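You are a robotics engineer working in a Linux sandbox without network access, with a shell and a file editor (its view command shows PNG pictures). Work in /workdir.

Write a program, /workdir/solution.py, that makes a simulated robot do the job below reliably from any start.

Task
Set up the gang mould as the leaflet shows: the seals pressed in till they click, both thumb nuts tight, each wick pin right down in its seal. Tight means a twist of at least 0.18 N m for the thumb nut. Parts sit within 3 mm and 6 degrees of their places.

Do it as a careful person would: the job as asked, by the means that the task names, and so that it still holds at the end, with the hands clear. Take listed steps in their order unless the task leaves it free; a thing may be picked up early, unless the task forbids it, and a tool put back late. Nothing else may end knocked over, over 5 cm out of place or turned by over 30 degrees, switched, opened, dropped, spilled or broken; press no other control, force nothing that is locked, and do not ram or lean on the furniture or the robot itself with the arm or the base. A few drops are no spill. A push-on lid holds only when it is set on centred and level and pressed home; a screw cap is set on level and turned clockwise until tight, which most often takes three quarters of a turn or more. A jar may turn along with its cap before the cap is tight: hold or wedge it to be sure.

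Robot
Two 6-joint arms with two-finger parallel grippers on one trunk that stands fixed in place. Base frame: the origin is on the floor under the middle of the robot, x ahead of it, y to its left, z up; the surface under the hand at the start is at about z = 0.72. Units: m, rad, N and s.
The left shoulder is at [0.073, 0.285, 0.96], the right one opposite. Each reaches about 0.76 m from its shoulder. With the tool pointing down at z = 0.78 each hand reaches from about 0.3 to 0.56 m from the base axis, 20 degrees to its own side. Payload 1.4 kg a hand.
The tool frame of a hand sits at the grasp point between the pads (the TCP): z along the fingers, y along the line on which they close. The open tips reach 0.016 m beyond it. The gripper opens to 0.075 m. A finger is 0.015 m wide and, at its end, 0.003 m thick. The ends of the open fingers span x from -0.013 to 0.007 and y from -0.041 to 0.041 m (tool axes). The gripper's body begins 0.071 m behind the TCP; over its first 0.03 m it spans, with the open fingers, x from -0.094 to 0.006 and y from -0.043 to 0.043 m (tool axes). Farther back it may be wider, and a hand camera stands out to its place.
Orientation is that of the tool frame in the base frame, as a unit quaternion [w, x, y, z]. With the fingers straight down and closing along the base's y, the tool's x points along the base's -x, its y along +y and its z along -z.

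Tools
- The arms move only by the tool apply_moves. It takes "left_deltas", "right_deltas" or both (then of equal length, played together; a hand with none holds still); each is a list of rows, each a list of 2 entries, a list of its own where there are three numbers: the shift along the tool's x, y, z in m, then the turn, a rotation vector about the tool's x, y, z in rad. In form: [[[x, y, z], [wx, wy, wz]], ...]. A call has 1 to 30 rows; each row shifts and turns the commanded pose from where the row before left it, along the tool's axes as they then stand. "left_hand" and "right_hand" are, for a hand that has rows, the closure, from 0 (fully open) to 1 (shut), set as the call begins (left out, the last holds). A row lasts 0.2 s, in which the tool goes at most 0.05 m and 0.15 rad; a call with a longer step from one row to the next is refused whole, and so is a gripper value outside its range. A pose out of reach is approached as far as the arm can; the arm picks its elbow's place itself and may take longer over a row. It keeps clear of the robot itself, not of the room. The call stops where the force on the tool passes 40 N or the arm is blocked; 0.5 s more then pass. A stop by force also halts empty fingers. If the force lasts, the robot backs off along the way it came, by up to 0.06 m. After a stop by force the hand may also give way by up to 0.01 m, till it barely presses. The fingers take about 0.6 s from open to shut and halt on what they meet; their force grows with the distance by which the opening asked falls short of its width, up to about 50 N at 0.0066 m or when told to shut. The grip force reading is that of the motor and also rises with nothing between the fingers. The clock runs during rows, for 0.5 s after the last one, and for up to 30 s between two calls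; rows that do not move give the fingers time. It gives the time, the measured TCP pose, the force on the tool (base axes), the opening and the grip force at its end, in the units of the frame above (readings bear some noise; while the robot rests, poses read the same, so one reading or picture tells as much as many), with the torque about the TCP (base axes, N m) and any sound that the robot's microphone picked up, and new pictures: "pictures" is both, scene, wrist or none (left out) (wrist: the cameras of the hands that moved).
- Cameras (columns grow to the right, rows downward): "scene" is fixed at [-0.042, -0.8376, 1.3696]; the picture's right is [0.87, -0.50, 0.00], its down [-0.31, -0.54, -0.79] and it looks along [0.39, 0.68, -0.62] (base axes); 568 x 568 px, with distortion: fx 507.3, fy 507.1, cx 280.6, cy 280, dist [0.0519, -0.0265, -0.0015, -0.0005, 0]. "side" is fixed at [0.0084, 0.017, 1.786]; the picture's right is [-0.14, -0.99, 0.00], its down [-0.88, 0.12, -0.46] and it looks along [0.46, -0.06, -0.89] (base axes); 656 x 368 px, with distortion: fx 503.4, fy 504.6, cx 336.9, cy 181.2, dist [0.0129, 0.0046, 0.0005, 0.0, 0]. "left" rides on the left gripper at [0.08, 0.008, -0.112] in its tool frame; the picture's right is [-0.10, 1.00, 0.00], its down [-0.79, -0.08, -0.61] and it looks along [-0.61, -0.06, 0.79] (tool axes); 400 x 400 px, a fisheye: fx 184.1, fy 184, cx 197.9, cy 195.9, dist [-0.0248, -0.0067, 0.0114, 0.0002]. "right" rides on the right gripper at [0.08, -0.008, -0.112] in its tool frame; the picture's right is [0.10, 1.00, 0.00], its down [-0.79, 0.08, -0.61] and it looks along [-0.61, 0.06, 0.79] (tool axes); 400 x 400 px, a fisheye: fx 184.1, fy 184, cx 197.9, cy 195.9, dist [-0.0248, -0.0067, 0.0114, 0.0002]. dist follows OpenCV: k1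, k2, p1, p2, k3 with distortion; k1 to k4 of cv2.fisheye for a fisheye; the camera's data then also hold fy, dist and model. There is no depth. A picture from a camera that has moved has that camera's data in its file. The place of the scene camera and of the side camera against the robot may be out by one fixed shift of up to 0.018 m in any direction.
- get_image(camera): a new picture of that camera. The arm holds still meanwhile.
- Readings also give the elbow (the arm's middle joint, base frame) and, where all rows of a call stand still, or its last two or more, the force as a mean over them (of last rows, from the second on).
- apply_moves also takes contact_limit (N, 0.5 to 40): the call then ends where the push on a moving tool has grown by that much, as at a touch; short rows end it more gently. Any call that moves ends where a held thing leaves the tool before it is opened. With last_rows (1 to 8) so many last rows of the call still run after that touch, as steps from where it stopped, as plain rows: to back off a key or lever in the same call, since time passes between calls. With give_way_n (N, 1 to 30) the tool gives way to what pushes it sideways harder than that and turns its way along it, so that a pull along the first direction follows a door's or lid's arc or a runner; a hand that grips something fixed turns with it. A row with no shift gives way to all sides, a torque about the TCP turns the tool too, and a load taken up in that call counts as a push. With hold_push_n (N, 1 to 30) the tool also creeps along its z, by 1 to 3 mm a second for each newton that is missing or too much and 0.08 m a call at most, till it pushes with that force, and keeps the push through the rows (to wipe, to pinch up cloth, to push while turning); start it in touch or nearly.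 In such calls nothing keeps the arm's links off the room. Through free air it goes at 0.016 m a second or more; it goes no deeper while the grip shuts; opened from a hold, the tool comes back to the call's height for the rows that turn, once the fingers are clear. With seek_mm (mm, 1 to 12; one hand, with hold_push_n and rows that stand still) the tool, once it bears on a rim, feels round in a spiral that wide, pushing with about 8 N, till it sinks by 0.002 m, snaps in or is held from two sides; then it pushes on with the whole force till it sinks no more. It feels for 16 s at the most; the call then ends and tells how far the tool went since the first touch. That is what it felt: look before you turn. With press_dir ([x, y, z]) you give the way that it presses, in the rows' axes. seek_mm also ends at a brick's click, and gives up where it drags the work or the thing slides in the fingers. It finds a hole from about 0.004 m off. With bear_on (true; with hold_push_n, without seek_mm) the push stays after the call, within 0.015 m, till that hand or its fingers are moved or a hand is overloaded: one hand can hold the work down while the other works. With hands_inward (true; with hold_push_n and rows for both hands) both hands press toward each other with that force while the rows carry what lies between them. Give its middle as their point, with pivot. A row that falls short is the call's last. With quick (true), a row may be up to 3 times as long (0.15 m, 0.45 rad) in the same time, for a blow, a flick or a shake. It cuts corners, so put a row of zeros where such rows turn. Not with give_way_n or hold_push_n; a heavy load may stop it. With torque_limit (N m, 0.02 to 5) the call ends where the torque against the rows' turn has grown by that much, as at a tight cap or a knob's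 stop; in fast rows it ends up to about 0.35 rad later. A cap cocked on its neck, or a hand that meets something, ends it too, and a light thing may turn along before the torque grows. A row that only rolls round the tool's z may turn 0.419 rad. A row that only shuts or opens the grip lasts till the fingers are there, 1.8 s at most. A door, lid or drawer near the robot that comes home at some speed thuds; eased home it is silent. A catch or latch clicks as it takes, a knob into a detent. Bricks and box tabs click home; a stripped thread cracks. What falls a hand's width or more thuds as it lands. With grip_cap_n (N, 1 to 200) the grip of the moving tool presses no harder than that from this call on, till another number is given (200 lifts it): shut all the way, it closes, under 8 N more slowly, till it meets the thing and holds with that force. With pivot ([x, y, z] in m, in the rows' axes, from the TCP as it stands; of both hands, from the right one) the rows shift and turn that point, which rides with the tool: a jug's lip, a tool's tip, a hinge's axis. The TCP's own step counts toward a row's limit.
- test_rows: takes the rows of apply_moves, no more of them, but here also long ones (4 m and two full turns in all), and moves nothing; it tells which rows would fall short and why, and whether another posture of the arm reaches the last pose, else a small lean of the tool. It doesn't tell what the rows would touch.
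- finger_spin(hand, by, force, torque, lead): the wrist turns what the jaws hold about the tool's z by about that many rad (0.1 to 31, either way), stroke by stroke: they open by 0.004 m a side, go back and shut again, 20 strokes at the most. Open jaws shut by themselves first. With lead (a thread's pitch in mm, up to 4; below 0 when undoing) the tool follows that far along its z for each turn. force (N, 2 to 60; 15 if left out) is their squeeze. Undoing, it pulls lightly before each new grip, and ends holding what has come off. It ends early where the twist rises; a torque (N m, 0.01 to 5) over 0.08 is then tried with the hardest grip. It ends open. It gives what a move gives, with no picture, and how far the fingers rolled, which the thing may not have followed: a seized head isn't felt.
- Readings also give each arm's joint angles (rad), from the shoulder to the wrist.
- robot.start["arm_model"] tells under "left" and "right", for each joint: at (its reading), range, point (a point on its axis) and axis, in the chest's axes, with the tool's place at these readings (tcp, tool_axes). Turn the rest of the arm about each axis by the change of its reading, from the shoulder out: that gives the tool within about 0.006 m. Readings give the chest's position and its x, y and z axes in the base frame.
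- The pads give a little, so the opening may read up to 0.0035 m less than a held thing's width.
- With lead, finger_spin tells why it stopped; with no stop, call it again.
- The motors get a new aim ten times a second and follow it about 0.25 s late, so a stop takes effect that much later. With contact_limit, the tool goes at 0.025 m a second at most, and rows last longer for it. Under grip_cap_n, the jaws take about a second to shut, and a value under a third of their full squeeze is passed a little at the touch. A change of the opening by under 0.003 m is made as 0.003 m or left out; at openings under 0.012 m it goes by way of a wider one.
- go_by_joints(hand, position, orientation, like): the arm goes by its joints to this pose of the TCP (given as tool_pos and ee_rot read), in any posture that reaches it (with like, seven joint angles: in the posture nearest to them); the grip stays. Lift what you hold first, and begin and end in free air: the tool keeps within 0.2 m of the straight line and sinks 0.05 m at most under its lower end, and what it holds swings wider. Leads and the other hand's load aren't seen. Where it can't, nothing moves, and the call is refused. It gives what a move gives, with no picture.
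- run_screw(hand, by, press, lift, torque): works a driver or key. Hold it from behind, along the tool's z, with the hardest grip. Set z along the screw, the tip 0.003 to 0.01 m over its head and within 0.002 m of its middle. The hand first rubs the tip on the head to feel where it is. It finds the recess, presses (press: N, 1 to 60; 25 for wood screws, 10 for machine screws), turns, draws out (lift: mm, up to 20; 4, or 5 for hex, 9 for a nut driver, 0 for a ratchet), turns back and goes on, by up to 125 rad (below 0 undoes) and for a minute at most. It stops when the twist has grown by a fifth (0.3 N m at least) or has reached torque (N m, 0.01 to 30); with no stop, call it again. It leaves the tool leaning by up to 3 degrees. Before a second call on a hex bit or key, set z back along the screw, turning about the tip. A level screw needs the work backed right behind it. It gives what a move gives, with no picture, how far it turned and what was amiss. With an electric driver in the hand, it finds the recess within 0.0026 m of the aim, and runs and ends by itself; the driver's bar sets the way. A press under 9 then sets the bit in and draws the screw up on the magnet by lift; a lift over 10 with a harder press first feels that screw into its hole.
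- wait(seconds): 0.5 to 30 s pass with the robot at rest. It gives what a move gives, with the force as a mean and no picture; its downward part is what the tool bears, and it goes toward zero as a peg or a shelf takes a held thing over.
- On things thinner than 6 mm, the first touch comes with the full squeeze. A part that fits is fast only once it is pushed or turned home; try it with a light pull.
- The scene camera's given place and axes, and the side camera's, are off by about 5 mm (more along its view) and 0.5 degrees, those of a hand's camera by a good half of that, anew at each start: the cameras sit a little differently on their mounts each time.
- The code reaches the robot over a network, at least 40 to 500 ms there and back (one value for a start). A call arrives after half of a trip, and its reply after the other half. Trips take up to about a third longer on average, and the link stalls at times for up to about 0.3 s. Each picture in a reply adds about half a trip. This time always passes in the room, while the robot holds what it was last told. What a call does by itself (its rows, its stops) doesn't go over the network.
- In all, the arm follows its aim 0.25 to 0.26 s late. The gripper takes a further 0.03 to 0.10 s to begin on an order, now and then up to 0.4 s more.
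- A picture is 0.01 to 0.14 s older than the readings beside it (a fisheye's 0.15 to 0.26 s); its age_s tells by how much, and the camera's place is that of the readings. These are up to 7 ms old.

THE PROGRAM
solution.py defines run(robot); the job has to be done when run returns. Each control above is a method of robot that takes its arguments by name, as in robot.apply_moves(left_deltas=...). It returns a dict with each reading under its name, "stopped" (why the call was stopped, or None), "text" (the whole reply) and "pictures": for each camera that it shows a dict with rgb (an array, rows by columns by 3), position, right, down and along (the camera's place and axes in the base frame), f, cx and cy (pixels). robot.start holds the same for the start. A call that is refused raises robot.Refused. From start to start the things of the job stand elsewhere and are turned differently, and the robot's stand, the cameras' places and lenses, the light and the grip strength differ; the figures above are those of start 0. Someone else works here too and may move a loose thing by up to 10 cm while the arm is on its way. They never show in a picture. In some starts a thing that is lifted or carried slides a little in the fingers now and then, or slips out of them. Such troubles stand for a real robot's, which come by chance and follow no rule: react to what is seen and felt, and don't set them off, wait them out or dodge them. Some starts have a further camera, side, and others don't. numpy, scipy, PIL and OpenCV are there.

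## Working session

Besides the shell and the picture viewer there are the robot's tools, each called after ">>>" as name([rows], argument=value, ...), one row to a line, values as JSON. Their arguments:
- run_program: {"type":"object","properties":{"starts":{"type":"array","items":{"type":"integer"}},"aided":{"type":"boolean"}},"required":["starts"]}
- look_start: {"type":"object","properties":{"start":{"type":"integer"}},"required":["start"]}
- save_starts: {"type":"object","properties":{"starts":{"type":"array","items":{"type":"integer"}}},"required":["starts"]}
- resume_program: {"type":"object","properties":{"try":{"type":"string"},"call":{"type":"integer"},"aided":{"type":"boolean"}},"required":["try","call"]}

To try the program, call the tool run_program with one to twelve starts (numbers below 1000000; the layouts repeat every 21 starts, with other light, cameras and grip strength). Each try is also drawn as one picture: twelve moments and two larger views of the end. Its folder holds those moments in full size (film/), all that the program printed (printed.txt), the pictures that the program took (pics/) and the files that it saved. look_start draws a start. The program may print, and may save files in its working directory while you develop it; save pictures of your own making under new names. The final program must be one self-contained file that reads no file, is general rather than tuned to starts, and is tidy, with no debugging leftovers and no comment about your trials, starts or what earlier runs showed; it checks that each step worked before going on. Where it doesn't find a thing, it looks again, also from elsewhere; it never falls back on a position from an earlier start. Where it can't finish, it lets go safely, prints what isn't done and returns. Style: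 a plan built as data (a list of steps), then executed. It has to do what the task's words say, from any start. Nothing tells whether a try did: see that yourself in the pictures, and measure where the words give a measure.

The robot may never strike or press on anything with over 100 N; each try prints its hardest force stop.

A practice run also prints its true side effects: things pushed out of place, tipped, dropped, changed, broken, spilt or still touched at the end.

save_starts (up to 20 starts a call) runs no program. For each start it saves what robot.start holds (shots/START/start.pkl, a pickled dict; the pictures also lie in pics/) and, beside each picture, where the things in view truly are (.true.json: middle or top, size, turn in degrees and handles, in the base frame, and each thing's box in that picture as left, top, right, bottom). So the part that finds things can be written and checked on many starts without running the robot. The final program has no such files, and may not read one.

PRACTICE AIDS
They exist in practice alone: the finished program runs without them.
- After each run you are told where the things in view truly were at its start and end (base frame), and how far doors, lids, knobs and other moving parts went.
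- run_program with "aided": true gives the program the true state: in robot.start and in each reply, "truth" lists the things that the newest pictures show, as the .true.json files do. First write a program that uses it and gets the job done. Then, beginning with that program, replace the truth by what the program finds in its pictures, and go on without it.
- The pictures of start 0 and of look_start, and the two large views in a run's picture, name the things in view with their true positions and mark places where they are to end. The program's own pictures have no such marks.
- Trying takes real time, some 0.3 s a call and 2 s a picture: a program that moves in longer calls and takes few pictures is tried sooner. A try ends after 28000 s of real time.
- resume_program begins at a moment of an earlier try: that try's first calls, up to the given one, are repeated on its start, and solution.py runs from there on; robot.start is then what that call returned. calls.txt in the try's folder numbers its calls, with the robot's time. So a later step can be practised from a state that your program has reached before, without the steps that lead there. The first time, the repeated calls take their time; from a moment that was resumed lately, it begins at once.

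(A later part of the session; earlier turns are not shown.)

>>> run_program(starts=[9,10,28,22,2,3,31,25], aided=true)

```text
start 9: the program ran to its end; ended at 651 s after 287 calls; force stops 0; side effects: none; picture: runs/020_start9/film.png
truly, at the start (base frame, m): mould tube middle [0.404, 0.394, 0.772], turned 115.0 degrees; centring cap middle [0.636, -0.354, 0.729], turned 35.0 degrees; wick pin middle [0.559, -0.266, 0.797], turned -90.0 degrees; mould tube middle [0.335, 0.217, 0.772], turned -16.0 degrees; centring cap middle [0.486, -0.396, 0.729], turned -82.0 degrees; wick pin middle [0.559, -0.312, 0.797], turned -90.0 degrees; mould tube middle [0.5, 0.3, 0.772], turned -168.0 degrees; centring cap middle [0.263, -0.065, 0.729], turned -88.0 degrees; wick pin middle [0.56, -0.357, 0.797], turned -90.0 degrees; mould tube middle [0.689, 0.257, 0.772], turned 151.0 degrees; centring cap middle [0.402, -0.477, 0.729], turned 43.0 degrees; wick pin middle [0.561, -0.404, 0.797], turned -90.0 degrees; clamp plate middle [0.34, -0.035, 0.736], turned -90.0 degrees; tip seal middle [0.266, 0.09, 0.729], turned -69.0 degrees; tip seal middle [0.306, 0.341, 0.729], turned 119.0 degrees; tip seal middle [0.468, 0.211, 0.729], turned -86.0 degrees
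truly, at the end (base frame, m): mould tube middle [0.404, 0.394, 0.772], turned 115.0 degrees; centring cap middle [0.636, -0.354, 0.729], turned 35.0 degrees; wick pin middle [0.559, -0.266, 0.797], turned -90.0 degrees; mould tube middle [0.335, 0.217, 0.772], turned -16.0 degrees; centring cap middle [0.486, -0.396, 0.729], turned -82.0 degrees; wick pin middle [0.559, -0.312, 0.797], turned -90.0 degrees; mould tube middle [0.5, 0.3, 0.772], turned -168.0 degrees; centring cap middle [0.263, -0.065, 0.729], turned -88.0 degrees; wick pin middle [0.56, -0.357, 0.797], turned -90.0 degrees; mould tube middle [0.689, 0.257, 0.772], turned 151.0 degrees; centring cap middle [0.402, -0.477, 0.729], turned 43.0 degrees; wick pin middle [0.561, -0.404, 0.797], turned -90.0 degrees; clamp plate middle [0.475, -0.035, 0.82], turned -90.0 degrees; tip seal middle [0.266, 0.09, 0.729], turned -69.0 degrees; tip seal middle [0.306, 0.341, 0.729], turned 119.0 degrees; tip seal middle [0.468, 0.211, 0.729], turned -86.0 degrees

start 10: the program ran to its end; ended at 719 s after 314 calls; force stops 0; side effects: none; picture: runs/020_start10/film.png
truly, at the start (base frame, m): mould tube middle [0.354, -0.032, 0.772], turned 93.0 degrees; centring cap middle [0.465, -0.401, 0.729], turned 177.0 degrees; wick pin middle [0.659, -0.316, 0.797], turned -90.0 degrees; mould tube middle [0.529, 0.338, 0.772], turned 36.0 degrees; centring cap middle [0.354, -0.102, 0.729], turned -27.0 degrees; wick pin middle [0.659, -0.362, 0.797], turned -90.0 degrees; mould tube middle [0.647, 0.321, 0.772], turned -2.0 degrees; centring cap middle [0.466, -0.313, 0.729], turned 128.0 degrees; wick pin middle [0.66, -0.407, 0.797], turned -90.0 degrees; mould tube middle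 [0.637, 0.155, 0.772], turned -143.0 degrees; centring cap middle [0.446, -0.518, 0.729], turned -41.0 degrees; wick pin middle [0.661, -0.454, 0.797], turned -90.0 degrees; clamp plate middle [0.44, -0.085, 0.736], turned -90.0 degrees; tip seal middle [0.406, 0.118, 0.729], turned -67.0 degrees; tip seal middle [0.386, 0.276, 0.729], turned -130.0 degrees; tip seal middle [0.507, 0.154, 0.729], turned -84.0 degrees
truly, at the end (base frame, m): mould tube middle [0.354, -0.032, 0.772], turned 93.0 degrees; centring cap middle [0.465, -0.401, 0.729], turned 177.0 degrees; wick pin middle [0.659, -0.316, 0.797], turned -90.0 degrees; mould tube middle [0.529, 0.338, 0.772], turned 36.0 degrees; centring cap middle [0.354, -0.102, 0.729], turned -27.0 degrees; wick pin middle [0.659, -0.362, 0.797], turned -90.0 degrees; mould tube middle [0.647, 0.321, 0.772], turned -2.0 degrees; centring cap middle [0.466, -0.313, 0.729], turned 128.0 degrees; wick pin middle [0.66, -0.407, 0.797], turned -90.0 degrees; mould tube middle [0.637, 0.155, 0.772], turned -143.0 degrees; centring cap middle [0.446, -0.518, 0.729], turned -41.0 degrees; wick pin middle [0.661, -0.454, 0.797], turned -90.0 degrees; clamp plate middle [0.575, -0.085, 0.82], turned -90.0 degrees; tip seal middle [0.406, 0.118, 0.729], turned -67.0 degrees; tip seal middle [0.386, 0.276, 0.729], turned -130.0 degrees; tip seal middle [0.507, 0.154, 0.729], turned -84.0 degrees

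start 28: the program ran to its end; ended at 143 s after 65 calls; force stops 0; side effects: none; picture: runs/020_start28/film.png
truly, at the start (base frame, m): mould tube middle [0.338, 0.165, 0.772], turned -9.0 degrees; centring cap middle [0.693, -0.425, 0.729], turned -2.0 degrees; wick pin middle [0.559, -0.366, 0.797], turned -90.0 degrees; mould tube middle [0.515, 0.102, 0.772], turned 178.0 degrees; centring cap middle [0.29, -0.46, 0.729], turned -66.0 degrees; wick pin middle [0.559, -0.412, 0.797], turned -90.0 degrees; mould tube middle [0.512, 0.204, 0.772], turned 42.0 degrees; centring cap middle [0.403, -0.399, 0.729], turned 177.0 degrees; wick pin middle [0.56, -0.457, 0.797], turned -90.0 degrees; mould tube middle [0.734, 0.166, 0.772], turned 91.0 degrees; centring cap middle [0.441, -0.541, 0.729], turned 176.0 degrees; wick pin middle [0.561, -0.504, 0.797], turned -90.0 degrees; clamp plate middle [0.34, -0.135, 0.736], turned -90.0 degrees; tip seal middle [0.295, 0.098, 0.729], turned -22.0 degrees; tip seal middle [0.399, 0.318, 0.729], turned -179.0 degrees; tip seal middle [0.416, 0.116, 0.729], turned -78.0 degrees
truly, at the end (base frame, m): mould tube middle [0.338, 0.165, 0.772], turned -9.0 degrees; centring cap middle [0.693, -0.425, 0.729], turned -2.0 degrees; wick pin middle [0.559, -0.366, 0.797], turned -90.0 degrees; mould tube middle [0.515, 0.102, 0.772], turned 178.0 degrees; centring cap middle [0.29, -0.46, 0.729], turned -66.0 degrees; wick pin middle [0.559, -0.412, 0.797], turned -90.0 degrees; mould tube middle [0.512, 0.204, 0.772], turned 42.0 degrees; centring cap middle [0.403, -0.399, 0.729], turned 177.0 degrees; wick pin middle [0.56, -0.457, 0.797], turned -90.0 degrees; mould tube middle [0.734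, 0.166, 0.772], turned 91.0 degrees; centring cap middle [0.441, -0.541, 0.729], turned 176.0 degrees; wick pin middle [0.561, -0.504, 0.797], turned -90.0 degrees; clamp plate middle [0.475, -0.135, 0.82], turned -90.0 degrees; tip seal middle [0.295, 0.098, 0.729], turned -22.0 degrees; tip seal middle [0.399, 0.318, 0.729], turned -179.0 degrees; tip seal middle [0.416, 0.116, 0.729], turned -78.0 degrees
Could not yet screw thumb nut 1 tight: the nut is not where it was.
Stopping: could not screw thumb nut 1 tight. Not done: screw thumb nut 1 tight; screw thumb nut 2 tight.

start 22: the program ran to its end; ended at 593 s after 286 calls; force stops 0; side effects: none; picture: runs/020_start22/film.png
truly, at the start (base frame, m): mould tube middle [0.413, 0.264, 0.772], turned -55.0 degrees; centring cap middle [0.587, -0.282, 0.729], turned 101.0 degrees; wick pin middle [0.509, -0.216, 0.797], turned -90.0 degrees; mould tube middle [0.399, 0.441, 0.772], turned -148.0 degrees; centring cap middle [0.25, -0.288, 0.729], turned 110.0 degrees; wick pin middle [0.509, -0.262, 0.797], turned -90.0 degrees; mould tube middle [0.562, 0.31, 0.772], turned -7.0 degrees; centring cap middle [0.294, -0.377, 0.729], turned 172.0 degrees; wick pin middle [0.51, -0.307, 0.797], turned -90.0 degrees; mould tube middle [0.649, 0.331, 0.772], turned 164.0 degrees; centring cap middle [0.509, -0.067, 0.729], turned 101.0 degrees; wick pin middle [0.511, -0.354, 0.797], turned -90.0 degrees; clamp plate middle [0.29, 0.015, 0.736], turned -90.0 degrees; tip seal middle [0.228, 0.292, 0.729], turned -25.0 degrees; tip seal middle [0.241, 0.425, 0.729], turned 43.0 degrees; tip seal middle [0.337, 0.209, 0.729], turned -93.0 degrees
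truly, at the end (base frame, m): mould tube middle [0.413, 0.264, 0.772], turned -55.0 degrees; centring cap middle [0.587, -0.282, 0.729], turned 101.0 degrees; wick pin middle [0.509, -0.216, 0.797], turned -90.0 degrees; mould tube middle [0.399, 0.441, 0.772], turned -148.0 degrees; centring cap middle [0.25, -0.288, 0.729], turned 110.0 degrees; wick pin middle [0.509, -0.262, 0.797], turned -90.0 degrees; mould tube middle [0.562, 0.31, 0.772], turned -7.0 degrees; centring cap middle [0.294, -0.377, 0.729], turned 172.0 degrees; wick pin middle [0.51, -0.307, 0.797], turned -90.0 degrees; mould tube middle [0.649, 0.331, 0.772], turned 164.0 degrees; centring cap middle [0.509, -0.067, 0.729], turned 101.0 degrees; wick pin middle [0.511, -0.354, 0.797], turned -90.0 degrees; clamp plate middle [0.425, 0.016, 0.82], turned -90.0 degrees; tip seal middle [0.228, 0.292, 0.729], turned -25.0 degrees; tip seal middle [0.241, 0.425, 0.729], turned 43.0 degrees; tip seal middle [0.337, 0.209, 0.729], turned -93.0 degrees

start 2: the program ran to its end; ended at 96 s after 48 calls; force stops 0; side effects: gm seal1 is still touched; picture: runs/020_start2/film.png
truly, at the start (base frame, m): mould tube middle [0.487, 0.451, 0.772], turned -102.0 degrees; centring cap middle [0.321, -0.049, 0.729], turned 83.0 degrees; wick pin middle [0.609, -0.216, 0.797], turned -90.0 degrees; mould tube middle [0.622, 0.249, 0.772], turned 61.0 degrees; centring cap middle [0.387, -0.374, 0.729], turned 105.0 degrees; wick pin middle [0.609, -0.262, 0.797], turned -90.0 degrees; mould tube middle [0.34, 0.42, 0.772], turned -29.0 degrees; centring cap middle [0.382, -0.197, 0.729], turned -160.0 degrees; wick pin middle [0.61, -0.307, 0.797], turned -90.0 degrees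; mould tube middle [0.63, 0.389, 0.772], turned -48.0 degrees; centring cap middle [0.536, -0.41, 0.729], turned -87.0 degrees; wick pin middle [0.611, -0.354, 0.797], turned -90.0 degrees; clamp plate middle [0.39, 0.015, 0.736], turned -90.0 degrees; tip seal middle [0.32, 0.188, 0.729], turned -23.0 degrees; tip seal middle [0.328, 0.274, 0.729], turned -129.0 degrees; tip seal middle [0.524, 0.249, 0.729], turned -99.0 degrees
truly, at the end (base frame, m): mould tube middle [0.487, 0.451, 0.772], turned -102.0 degrees; centring cap middle [0.321, -0.049, 0.729], turned 83.0 degrees; wick pin middle [0.609, -0.216, 0.797], turned -90.0 degrees; mould tube middle [0.622, 0.249, 0.772], turned 61.0 degrees; centring cap middle [0.387, -0.374, 0.729], turned 105.0 degrees; wick pin middle [0.609, -0.262, 0.797], turned -90.0 degrees; mould tube middle [0.34, 0.42, 0.772], turned -29.0 degrees; centring cap middle [0.382, -0.197, 0.729], turned -160.0 degrees; wick pin middle [0.61, -0.307, 0.797], turned -90.0 degrees; mould tube middle [0.63, 0.389, 0.772], turned -48.0 degrees; centring cap middle [0.536, -0.41, 0.729], turned -87.0 degrees; wick pin middle [0.611, -0.354, 0.797], turned -90.0 degrees; clamp plate middle [0.39, 0.015, 0.736], turned -90.0 degrees; tip seal middle [0.272, -0.358, 0.965], turned 18.0 degrees; tip seal middle [0.328, 0.274, 0.729], turned -129.0 degrees; tip seal middle [0.524, 0.249, 0.729], turned -99.0 degrees
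Could not yet press seal 1 in till it clicks: the seal is not seen in the hand.
Stopping: could not press seal 1 in till it clicks. Not done: press seal 1 in till it clicks; press seal 2 in till it clicks; stand tube 1 on its seal; stand tube 2 on its seal; lay the clamp plate over the tubes; set cap 4 on its tube; set cap 3 on its tube; push wick pin 4 down into its seal.

start 3: the program ran to its end; ended at 122 s after 66 calls; force stops 0; side effects: none; picture: runs/020_start3/film.png
truly, at the start (base frame, m): mould tube middle [0.255, -0.058, 0.772], turned 13.0 degrees; centring cap middle [0.264, -0.21, 0.729], turned -34.0 degrees; wick pin middle [0.559, -0.216, 0.797], turned -90.0 degrees; mould tube middle [0.671, 0.365, 0.772], turned -179.0 degrees; centring cap middle [0.341, -0.368, 0.729], turned -101.0 degrees; wick pin middle [0.559, -0.262, 0.797], turned -90.0 degrees; mould tube middle [0.323, 0.431, 0.772], turned -46.0 degrees; centring cap middle [0.386, -0.196, 0.729], turned 65.0 degrees; wick pin middle [0.56, -0.307, 0.797], turned -90.0 degrees; mould tube middle [0.503, 0.385, 0.772], turned 27.0 degrees; centring cap middle [0.415, -0.327, 0.729], turned -86.0 degrees; wick pin middle [0.561, -0.354, 0.797], turned -90.0 degrees; clamp plate middle [0.34, 0.015, 0.736], turned -90.0 degrees; tip seal middle [0.293, 0.241, 0.729], turned -114.0 degrees; tip seal middle [0.29, 0.357, 0.729], turned -66.0 degrees; tip seal middle [0.471, 0.303, 0.729], turned -99.0 degrees
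truly, at the end (base frame, m): mould tube middle [0.255, -0.058, 0.772], turned 13.0 degrees; centring cap middle [0.264, -0.21, 0.729], turned -34.0 degrees; wick pin middle [0.559, -0.216, 0.797], turned -90.0 degrees; mould tube middle [0.671, 0.365, 0.772], turned -179.0 degrees; centring cap middle [0.341, -0.368, 0.729], turned -101.0 degrees; wick pin middle [0.559, -0.262, 0.797], turned -90.0 degrees; mould tube middle [0.323, 0.431, 0.772], turned -46.0 degrees; centring cap middle [0.386, -0.196, 0.729], turned 65.0 degrees; wick pin middle [0.56, -0.307, 0.797], turned -90.0 degrees; mould tube middle [0.503, 0.385, 0.772], turned 27.0 degrees; centring cap middle [0.415, -0.327, 0.729], turned -86.0 degrees; wick pin middle [0.561, -0.354, 0.797], turned -90.0 degrees; clamp plate middle [0.34, 0.015, 0.736], turned -90.0 degrees; tip seal middle [0.475, -0.066, 0.741], turned -34.0 degrees; tip seal middle [0.29, 0.357, 0.729], turned -66.0 degrees; tip seal middle [0.471, 0.303, 0.729], turned -99.0 degrees
Could not yet press seal 2 in till it clicks: the seal is not where it was.
Stopping: could not press seal 2 in till it clicks. Not done: press seal 2 in till it clicks; stand tube 1 on its seal; stand tube 2 on its seal; lay the clamp plate over the tubes; set cap 4 on its tube; set cap 3 on its tube; push wick pin 4 down into its seal.

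start 31: the program ran to its end; ended at 112 s after 50 calls; force stops 0; side effects: gm seal1 is still touched; picture: runs/020_start31/film.png
truly, at the start (base frame, m): mould tube middle [0.354, -0.032, 0.772], turned 93.0 degrees; centring cap middle [0.465, -0.401, 0.729], turned 177.0 degrees; wick pin middle [0.659, -0.316, 0.797], turned -90.0 degrees; mould tube middle [0.529, 0.338, 0.772], turned 36.0 degrees; centring cap middle [0.354, -0.102, 0.729], turned -27.0 degrees; wick pin middle [0.659, -0.362, 0.797], turned -90.0 degrees; mould tube middle [0.647, 0.321, 0.772], turned -2.0 degrees; centring cap middle [0.466, -0.313, 0.729], turned 128.0 degrees; wick pin middle [0.66, -0.407, 0.797], turned -90.0 degrees; mould tube middle [0.637, 0.155, 0.772], turned -143.0 degrees; centring cap middle [0.446, -0.518, 0.729], turned -41.0 degrees; wick pin middle [0.661, -0.454, 0.797], turned -90.0 degrees; clamp plate middle [0.44, -0.085, 0.736], turned -90.0 degrees; tip seal middle [0.406, 0.118, 0.729], turned -67.0 degrees; tip seal middle [0.386, 0.276, 0.729], turned -130.0 degrees; tip seal middle [0.507, 0.154, 0.729], turned -84.0 degrees
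truly, at the end (base frame, m): mould tube middle [0.354, -0.032, 0.772], turned 93.0 degrees; centring cap middle [0.465, -0.401, 0.729], turned 177.0 degrees; wick pin middle [0.659, -0.316, 0.797], turned -90.0 degrees; mould tube middle [0.529, 0.338, 0.772], turned 36.0 degrees; centring cap middle [0.354, -0.102, 0.729], turned -27.0 degrees; wick pin middle [0.659, -0.362, 0.797], turned -90.0 degrees; mould tube middle [0.647, 0.321, 0.772], turned -2.0 degrees; centring cap middle [0.466, -0.313, 0.729], turned 128.0 degrees; wick pin middle [0.66, -0.407, 0.797], turned -90.0 degrees; mould tube middle [0.637, 0.155, 0.772], turned -143.0 degrees; centring cap middle [0.446, -0.518, 0.729], turned -41.0 degrees; wick pin middle [0.661, -0.454, 0.797], turned -90.0 degrees; clamp plate middle [0.44, -0.085, 0.736], turned -90.0 degrees; tip seal middle [0.267, -0.359, 0.965], turned -17.0 degrees; tip seal middle [0.386, 0.276, 0.729], turned -130.0 degrees; tip seal middle [0.507, 0.154, 0.729], turned -84.0 degrees
Could not yet press seal 1 in till it clicks: the seal is not seen in the hand.
Stopping: could not press seal 1 in till it clicks. Not done: press seal 1 in till it clicks; press seal 2 in till it clicks; stand tube 1 on its seal; stand tube 2 on its seal; lay the clamp plate over the tubes; set cap 4 on its tube; set cap 3 on its tube; push wick pin 4 down into its seal.

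start 25: the program ran to its end; ended at 491 s after 225 calls; force stops 0; side effects: none; picture: runs/020_start25/film.png
truly, at the start (base frame, m): mould tube middle [0.516, 0.188, 0.772], turned -53.0 degrees; centring cap middle [0.369, -0.335, 0.729], turned -173.0 degrees; wick pin middle [0.609, -0.266, 0.797], turned -90.0 degrees; mould tube middle [0.532, 0.356, 0.772], turned -93.0 degrees; centring cap middle [0.332, -0.263, 0.729], turned 112.0 degrees; wick pin middle [0.609, -0.312, 0.797], turned -90.0 degrees; mould tube middle [0.607, 0.281, 0.772], turned 161.0 degrees; centring cap middle [0.394, -0.408, 0.729], turned 91.0 degrees; wick pin middle [0.61, -0.357, 0.797], turned -90.0 degrees; mould tube middle [0.524, 0.269, 0.772], turned 43.0 degrees; centring cap middle [0.708, -0.3, 0.729], turned -41.0 degrees; wick pin middle [0.611, -0.404, 0.797], turned -90.0 degrees; clamp plate middle [0.39, -0.035, 0.736], turned -90.0 degrees; tip seal middle [0.341, 0.218, 0.729], turned -58.0 degrees; tip seal middle [0.397, 0.346, 0.729], turned 10.0 degrees; tip seal middle [0.407, 0.174, 0.729], turned 91.0 degrees
truly, at the end (base frame, m): mould tube middle [0.524, -0.116, 0.792], turned -83.0 degrees; centring cap middle [0.525, -0.062, 0.846], turned -113.0 degrees; wick pin middle [0.609, -0.266, 0.797], turned -90.0 degrees; mould tube middle [0.532, 0.356, 0.772], turned -93.0 degrees; centring cap middle [0.332, -0.263, 0.729], turned 112.0 degrees; wick pin middle [0.524, -0.117, 0.808], turned -70.0 degrees; mould tube middle [0.607, 0.281, 0.772], turned 161.0 degrees; centring cap middle [0.524, -0.117, 0.846], turned 150.0 degrees; wick pin middle [0.61, -0.357, 0.797], turned -90.0 degrees; mould tube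 middle [0.525, -0.062, 0.792], turned -7.0 degrees; centring cap middle [0.708, -0.3, 0.729], turned -41.0 degrees; wick pin middle [0.611, -0.404, 0.797], turned -90.0 degrees; clamp plate middle [0.525, -0.035, 0.82], turned -90.0 degrees; tip seal middle [0.341, 0.218, 0.729], turned -58.0 degrees; tip seal middle [0.397, 0.346, 0.729], turned 10.0 degrees; tip seal middle [0.525, -0.116, 0.741], turned -17.0 degrees
```

```bash
cd /workdir; for s in 9 10 22; do echo "=== $s"; grep '^move\|over\|   at \|wrench\|stroke\|twist\|seen\|let go' runs/020_start$s/notes.txt | sed 's/the commanded pose is now the measured one//; s/the right arm stopped://; s/the left arm stopped://' | awk '{ if ($1=="twist") printf "%s/%s ", $4,$5; else if ($1=="over") printf "o%s%s%s ", $2,$3,$4; else if ($1=="at") printf "AT%s%s%s ", $2,$3,$4; else print }' | cut -c1-560; done
```

```text
=== 9
move plate right [0.45, 10.0, 0.0, 1.98] [340.0, -42.0, 732.0] True
o[-0.1,-0.1,4.8] AT[0.9,1.1,0.4] AT[0.1,-1.7,-9.0] AT[-0.2,-1.6,12.2] AT[-0.3,-1.2,3.4] AT[-0.1,-0.7,-0.1]    let go 20.0 [50.0, 50.0, 50.0, 50.0, 50.0, 50.0]
  seen plate 176 0.98 [0.7, -0.8, -0.4, -0.2, 6.6, 0.0]
move nut right [0.15, 5.0, 0.0, 21.98] [378.8, -333.3, 720.0] True
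o[0.5,2.7,4.7] o[0.0,-0.1,5.9] AT[-0.3,0.4,-3.1] AT[0.1,0.1,-12.6] AT[-0.4,0.9,7.0] AT[-0.1,0.3,6.8]    let go 20.0 [17.8, 17.8, 16.7, 15.2, 13.7, 12.2]
stroke right 0.75 10 5.0
0.05/-8.5 0.11/-8.8 0.03/-6.0 0.1/-3.3 0.07/-15.7   wrench 30 0.15 ran at 48 [0.01, -0.1, -0.02] [0.13, -0.02, 0.09] [29.1, 28.9] 26.4
  wrench 200 0.25 ran at 48 [0.03, 0.03, 0.01] [0.04, 0.35, 0.03] [28.9, 28.9] 54.7
0.06/-8.8 0.08/-8.4 0.06/-4.7 0.1/-9.6 0.1/-14.0 0.06/-12.1 0.11/-11.4 0.07/-12.0 0.06/-14.2 0.08/-16.8 0.21/-21.0   wrench 30 0.2  stopped in row 4 (right hand): the torque grew by the amount asked;  at 8 [0.02, 0.05, 0.03] [-0.08, -0.12, -0.09] [29.1, 29.1] 25.7
  wrench 30 0.25  stopped in row 3 (right hand): the torque grew by the amount asked;  at 4 [0.02, -0.08, -0.02] [-0.02, -0.03, -0.01] [28.7, 28.7] 26.2
  wrench 200 0.25  stopped in row 3 (right hand): the torque grew by the amount asked;  at 4 [0.01, -0.08, -0.01] [-0.19, -0.21, -0.1] [28.1, 28.1] 54.9
  wrench 200 0.3  stopped in row 3 (right hand): the torque grew by the amount asked;  at 4 [-0.07, 0.12, -0.01] [-0.04, -0.23, -0.11] [28.3, 28.1] 54.6
  wrench 30 0 [(0.24, -39, 28.5), (0.4, -55, 28.3), (0.41, -65, 28.3), (0.59, -72, 28.3), (0.53, -74, 28.5), (0.42, -71, 28.7), (0.38, -66, 28.9), (0.4, -62, 29.1)] at 21 [0.08, -0.08, -0.02] [-0.11, 0.18, 0.4] [28.7, 29.1] 29.7
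  wrench 200 0 [(0.28, -48, 28.7), (0.18, -51, 28.5), (0.24, -50, 28.3), (0.31, -61, 28.1), (0.54, -76, 28.1), (0.57, -88, 28.1), (0.67, -100, 28.1), (0.65, -104, 28.1), (0.78, -107, 28.3), (0.82, -102, 28.7)] at 24 [-0.01, 0.28, -0.09] [0.04, 0.47, 0.82] [28.9, 28.7] 54.7
  seen nut 67 0.58 [0.9, -0.5, 0.3, -10.7, -11.7, -0.0]
move nut right [1.3, 35.0, 10.0, 41.98] [462.9, -292.1, 720.0] True
o[0.6,1.8,8.7] o[1.7,0.3,6.7] o[0.4,-0.9,2.1] AT[0.0,-1.1,-4.5] AT[-2.5,-0.7,-13.8] AT[-2.9,-0.2,10.3] AT[-1.3,-0.9,7.1]    let go 20.0 [14.9, 14.9, 14.9, 14.6, 13.1, 11.6]
stroke left 0.79 10 5.0
0.07/-8.8 0.09/-14.5 0.09/-8.7 0.09/-15.2 0.06/-11.0   wrench 30 0.15 ran at 48 [0.01, -0.04, -0.01] [0.05, -0.08, 0.08] [28.9, 28.9] 26.7
  wrench 200 0.25 ran at 48 [0.09, 0.04, 0.01] [-0.1, -0.01, 0.06] [28.9, 28.9] 54.7
0.05/-12.2 0.1/-12.4 0.13/-10.9 0.07/-6.8 0.1/-6.2 0.05/-11.2 0.11/-9.8 0.14/-6.5 0.14/-12.3 0.12/-11.1 0.23/-9.6   wrench 30 0.2  stopped in row 11 (left hand): the torque grew by the amount asked;  at 32 [-0.1, -0.18, 0.03] [-0.15, -0.11, -0.12] [29.3, 28.5] 26.6
  wrench 30 0.25  stopped in row 3 (left hand): the torque grew by the amount asked;  at 4 [-0.08, -0.12, -0.03] [-0.21, -0.18, -0.14] [28.5, 28.3] 26.3
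  wrench 200 0.25  stopped in row 3 (left hand): the torque grew by the amount asked;  at 4 [0.08, 0.2, -0.04] [-0.15, -0.04, -0.11] [28.3, 28.1] 54.8
  wrench 200 0.3  stopped in row 3 (left hand): the torque grew by the amount asked;  at 4 [0.05, 0.11, -0.06] [-0.1, 0.19, -0.12] [28.3, 28.1] 55.1
  wrench 30 0 [(0.08, -35, 28.7), (0.36, -37, 28.5), (0.32, -54, 28.5), (0.36, -60, 28.5), (0.59, -75, 28.5), (0.44, -80, 28.5), (0.46, -77, 28.9), (0.31, -65, 29.1)] at 21 [0.09, 0.03, -0.01] [0.14, 0.12, 0.31] [28.9, 29.1] 30.2
  wrench 200 0 [(0.29, -54, 28.9), (0.28, -59, 28.7), (0.22, -47, 28.3), (0.23, -58, 28.1), (0.46, -59, 27.9), (0.57, -80, 28.1), (0.58, -97, 28.1), (0.78, -96, 28.1), (0.75, -110, 28.1), (0.68, -110, 28.3)] at 24 [0.18, 0.27, -0.07] [0.33, 0.51, 0.68] [28.9, 28.3] 55.2
  seen nut 66 0.74 [-0.2, -0.9, 1.5, 15.6, -3.0, 0.0]
=== 10
move plate right [2.49, 20.0, 0.0, 0.04] [434.0, -82.0, 732.0] True
o[-0.2,-0.4,3.8] AT[1.3,0.4,-4.4] AT[0.4,-1.3,-16.0] AT[0.5,-1.2,12.1] AT[0.5,-1.0,3.0] AT[0.4,0.2,-0.5]    let go 20.0 [35.1, 33.7, 32.2, 30.8, 29.3, 27.9]
  seen plate 142 0.92 [0.8, -0.2, -0.4, -5.9, 5.9, -0.0]
move nut right [0.56, 20.0, -10.0, 10.04] [549.4, -404.8, 720.0] True
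o[0.2,0.8,10.1] AT[1.0,1.0,0.6] AT[-1.5,1.8,-9.6] AT[-0.7,0.5,7.4] AT[-0.6,2.0,7.7]    let go 20.0 [18.0, 17.4, 15.9, 14.4, 12.9, 11.4]
stroke right 1.19 9 25.0
0.03/0.4 0.11/-7.5 0.11/-5.2 0.12/-11.3 0.1/-7.8   wrench 30 0.15 ran at 48 [-0.11, -0.08, -0.04] [0.04, -0.01, 0.11] [29.2, 29.2] 27.7
  wrench 200 0.25 ran at 48 [-0.13, -0.37, -0.03] [-0.1, -0.06, 0.07] [28.1, 28.1] 58.9
0.11/-11.6 0.11/-7.3 0.13/-7.7 0.05/-6.6 0.08/-5.1 0.11/-6.7 0.1/-11.3 0.11/-4.8 0.08/-11.5 0.12/-9.0 0.09/-10.8 0.1/-11.4 0.09/-9.9 0.15/-11.0   wrench 30 0.2  stopped in row 3 (right hand): the torque grew by the amount asked;  at 8 [-0.07, 0.01, -0.09] [-0.05, 0.01, -0.05] [29.0, 28.4] 24.7
  wrench 30 0.25  stopped in row 4 (right hand): the torque grew by the amount asked;  at 12 [-0.05, -0.1, -0.03] [0.06, 0.02, -0.12] [29.0, 28.3] 28.7
  wrench 200 0.25  stopped in row 3 (right hand): the torque grew by the amount asked;  at 8 [-0.05, -0.24, -0.04] [0.05, -0.24, -0.04] [28.6, 28.1] 59.0
  wrench 200 0.3  stopped in row 3 (right hand): the torque grew by the amount asked;  at 8 [-0.05, -0.29, -0.08] [-0.04, -0.37, -0.06] [28.6, 28.1] 59.3
  wrench 30 0 [(0.13, -19, 29.0), (-0.01, -15, 28.6), (0.3, -29, 28.4), (0.29, -39, 28.3), (0.3, -53, 28.4), (0.39, -57, 28.4), (0.39, -51, 28.6), (0.34, -52, 28.8)] at 21 [-0.07, 0.06, 0.01] [0.0, -0.05, 0.34] [29.0, 28.8] 31.5
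  wrench 200 0 [(0.19, -31, 28.8), (0.22, -37, 28.6), (0.09, -24, 28.3), (0.38, -35, 28.1), (0.33, -45, 28.1), (0.43, -58, 28.1), (0.63, -60, 28.1), (0.62, -71, 28.1), (0.64, -77, 28.1), (0.72, -79, 28.1)] at 27 [0.02, 0.02, 0.01] [0.05, 0.13, 0.72] [29.0, 28.1] 59.1
  seen nut 67 0.6 [0.5, 0.1, 0.1, 0.7, 4.4, 0.0]
move nut right [1.94, 40.0, 10.0, 30.04] [545.0, -311.9, 720.0] True
o[-0.8,-0.1,3.8] AT[0.9,1.1,0.1] AT[-1.3,-1.3,-11.9] AT[-2.2,0.3,6.9] AT[-1.5,-0.5,6.6]    let go 20.0 [16.7, 16.7, 16.7, 15.7, 14.2, 12.7]
stroke left 1.63 7 35.0
0.1/-1.6 0.1/-9.6 0.1/-13.4 0.12/-15.3 0.11/-17.5   wrench 30 0.15 ran at 48 [-0.1, 0.06, -0.05] [-0.12, 0.2, 0.07] [28.8, 28.6] 27.4
  wrench 200 0.25 ran at 48 [-0.06, -0.03, -0.08] [-0.17, 0.15, 0.11] [29.0, 29.0] 59.0
0.1/-13.2 0.11/-10.6 0.15/-8.3 0.08/-12.0 0.05/-12.3 0.15/-11.2 0.09/-13.6 0.12/-10.1 0.11/-15.5 0.09/-5.8 0.09/-9.8 0.08/-4.8 0.06/-11.3 0.07/-9.1 0.07/-16.6 0.12/-5.2 0.06/-13.9 0.14/-7.5 0.05/0.3 0.1/-7.1 0.14/-2.9 0.14/-10.1 nan/-1537.0   wrench 30 0.2  stopped in row 5 (left hand): the torque grew by the amount asked;  at 12 [-0.15, -0.02, 0.0] [0.2, 0.03, -0.02] [28.6, 28.4] 27.5
  wrench 30 0.25  stopped in row 5 (left hand): the torque grew by the amount asked;  at 12 [-0.04, -0.06, -0.02] [0.02, -0.12, -0.05] [29.2, 28.4] 28.2
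  wrench 200 0.25  stopped in row 3 (left hand): the torque grew by the amount asked;  at 4 [-0.04, 0.01, -0.03] [-0.05, -0.23, -0.16] [29.0, 29.0] 59.1
  wrench 200 0.3  stopped in row 3 (left hand): the torque grew by the amount asked;  at 4 [-0.05, 0.08, -0.03] [-0.08, -0.2, -0.12] [29.0, 29.0] 59.1
  wrench 30 0 [(0.21, -33, 29.2), (0.18, -32, 29.2), (0.09, -32, 29.2), (0.18, -30, 29.0), (0.09, -25, 28.4), (0.22, -35, 28.4), (0.23, -49, 28.4), (0.38, -46, 28.4)] at 21 [-0.09, -0.03, -0.06] [0.08, 0.1, 0.38] [29.2, 28.4] 27.9
  wrench 200 0 [(0.29, -46, 29.0), (0.51, -56, 29.0), (0.53, -60, 29.0), (0.38, -65, 29.0), (0.26, -52, 28.8), (0.1, -32, 28.4), (0.29, -38, 28.1), (0.39, -50, 28.1), (0.45, -56, 28.1), (0.76, -65, 28.1)] at 27 [-0.06, -0.04, 0.01] [0.19, -0.05, 0.76] [29.0, 28.1] 59.4
  seen nut 67 0.66 [-0.6, -0.7, 0.6, -1.3, -4.5, -0.0]
=== 22
move plate left [0.23, 5.0, 0.0, -0.02] [278.0, 14.0, 732.0] True
o[0.4,0.2,8.2] AT[0.6,-0.4,-2.5] AT[-0.6,0.6,-10.6] AT[-0.3,1.5,12.7] AT[-0.2,0.9,4.5] AT[-0.4,0.9,-0.6]    let go 20.0 [50.0, 50.0, 50.0, 50.0, 50.0, 50.0]
  seen plate 181 0.99 [0.3, 0.8, -0.6, -3.5, -5.3, -0.0]
move nut right [0.14, 5.0, -20.0, 19.98] [320.7, -216.1, 720.0] True
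o[0.4,1.1,5.4] AT[0.6,0.1,-3.6] AT[-0.2,0.5,-10.8] AT[-0.5,1.2,9.3] AT[0.2,1.7,6.3]    let go 20.0 [16.2, 16.2, 15.6, 14.1, 12.6, 11.1]
stroke right 0.72 10 0.0
0.09/-1.4 0.11/-2.4 0.08/-3.6 0.08/-3.0 0.08/-3.9   wrench 30 0.15 ran at 48 [0.06, 0.0, -0.04] [0.05, 0.16, 0.06] [28.9, 28.5] 31.5
  wrench 200 0.25 ran at 48 [0.0, 0.06, -0.02] [0.04, 0.13, 0.08] [28.9, 29.3] 52.7
0.13/-3.4 0.14/-2.3 0.05/2.7 0.13/1.4 0.1/4.9 -0.03/6.4 0.13/5.9 0.13/7.6 0.08/6.5 0.11/12.1 0.08/9.6 nan/-687.0   wrench 30 0.2  stopped in row 4 (right hand): the torque grew by the amount asked;  at 8 [0.01, -0.12, 0.02] [-0.01, -0.1, 0.0] [28.5, 28.5] 26.0
  wrench 30 0.25  stopped in row 4 (right hand): the torque grew by the amount asked;  at 8 [-0.04, -0.02, -0.05] [0.02, -0.04, -0.05] [28.9, 28.5] 30.1
  wrench 200 0.25  stopped in row 4 (right hand): the torque grew by the amount asked;  at 8 [0.05, -0.13, 0.01] [0.01, -0.15, -0.02] [28.5, 28.1] 52.8
  wrench 200 0.3  stopped in row 5 (right hand): the torque grew by the amount asked;  at 12 [0.01, 0.02, -0.04] [-0.03, 0.21, -0.1] [28.5, 28.1] 53.0
  wrench 30 0 [(0.24, -25, 28.9), (0.11, -23, 28.9), (0.06, -28, 28.5), (0.22, -35, 28.5), (0.2, -48, 28.5), (0.34, -60, 28.5), (0.37, -64, 28.5), (0.26, -57, 28.9)] at 21 [0.08, -0.04, -0.01] [-0.15, 0.18, 0.26] [28.9, 28.9] 30.5
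  wrench 200 0 [(0.2, -42, 28.9), (0.23, -46, 28.9), (0.18, -38, 28.5), (0.16, -33, 28.5), (0.21, -45, 28.1), (0.32, -57, 28.1), (0.61, -65, 28.1), (0.52, -72, 28.1), (0.59, -84, 28.1), (0.63, -91, 28.5)] at 24 [0.04, -0.13, 0.02] [0.03, 0.4, 0.63] [28.9, 28.5] 53.3
  seen nut 66 0.65 [0.1, 0.4, 0.3, 22.7, 14.7, 0.0]
move nut right [1.81, 40.0, 20.0, 49.98] [441.0, -200.1, 720.0] True
o[-0.7,0.0,5.6] AT[-0.7,1.5,-1.3] AT[-0.7,-1.6,-7.7] AT[-0.8,-1.4,11.2] AT[-0.6,-1.2,7.6]    let go 20.0 [16.5, 16.5, 16.5, 15.7, 14.2, 12.7]
stroke left 0.71 10 0.0
0.04/-0.5 0.11/-8.2 0.07/-6.4 0.09/-7.1 0.1/0.7   wrench 30 0.15 ran at 48 [0.03, 0.04, -0.02] [0.01, 0.04, 0.04] [29.3, 29.3] 26.4
  wrench 200 0.25 ran at 48 [0.03, 0.05, -0.06] [-0.13, -0.18, -0.04] [28.5, 28.5] 52.6
0.09/-3.9 0.1/-7.3 0.15/-6.7 0.12/-7.5 0.1/-10.9 0.1/-5.8 0.1/-6.9 0.12/-4.8 0.08/-10.4 0.1/-12.2 0.2/-17.8   wrench 30 0.2  stopped in row 7 (left hand): the torque grew by the amount asked;  at 20 [-0.09, -0.17, 0.01] [-0.16, -0.07, 0.01] [28.9, 28.5] 28.1
  wrench 30 0.25  stopped in row 8 (left hand): the torque grew by the amount asked;  at 24 [0.12, 0.18, -0.01] [0.05, -0.02, -0.1] [28.9, 28.5] 29.3
  wrench 200 0.25  stopped in row 3 (left hand): the torque grew by the amount asked;  at 0 [0.18, 0.29, -0.05] [-0.1, 0.0, -0.06] [28.5, 28.5] 52.7
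  wrench 200 0.3  stopped in row 3 (left hand): the torque grew by the amount asked;  at 0 [-0.01, -0.01, 0.07] [-0.07, 0.0, -0.09] [28.5, 28.5] 53.2
  wrench 30 0 [(0.26, -40, 28.5), (0.3, -44, 28.5), (0.29, -45, 28.9), (0.29, -38, 28.9), (0.25, -38, 29.3), (0.21, -36, 29.3), (0.18, -26, 28.9), (0.12, -22, 28.9)] at 24 [0.04, 0.1, 0.05] [-0.04, 0.12, 0.12] [28.5, 28.9] 26.9
  wrench 200 0 [(0.36, -43, 28.5), (0.53, -60, 28.5), (0.58, -66, 28.5), (0.54, -79, 28.5), (0.55, -83, 28.5), (0.69, -83, 28.5), (0.56, -71, 28.9), (0.53, -64, 28.9), (0.34, -55, 28.9), (0.32, -43, 28.9)] at 27 [0.01, 0.02, -0.02] [0.22, -0.03, 0.32] [28.5, 28.9] 53.0
  seen nut 66 0.77 [0.7, -0.9, 0.6, 15.1, -5.2, -0.0]
```

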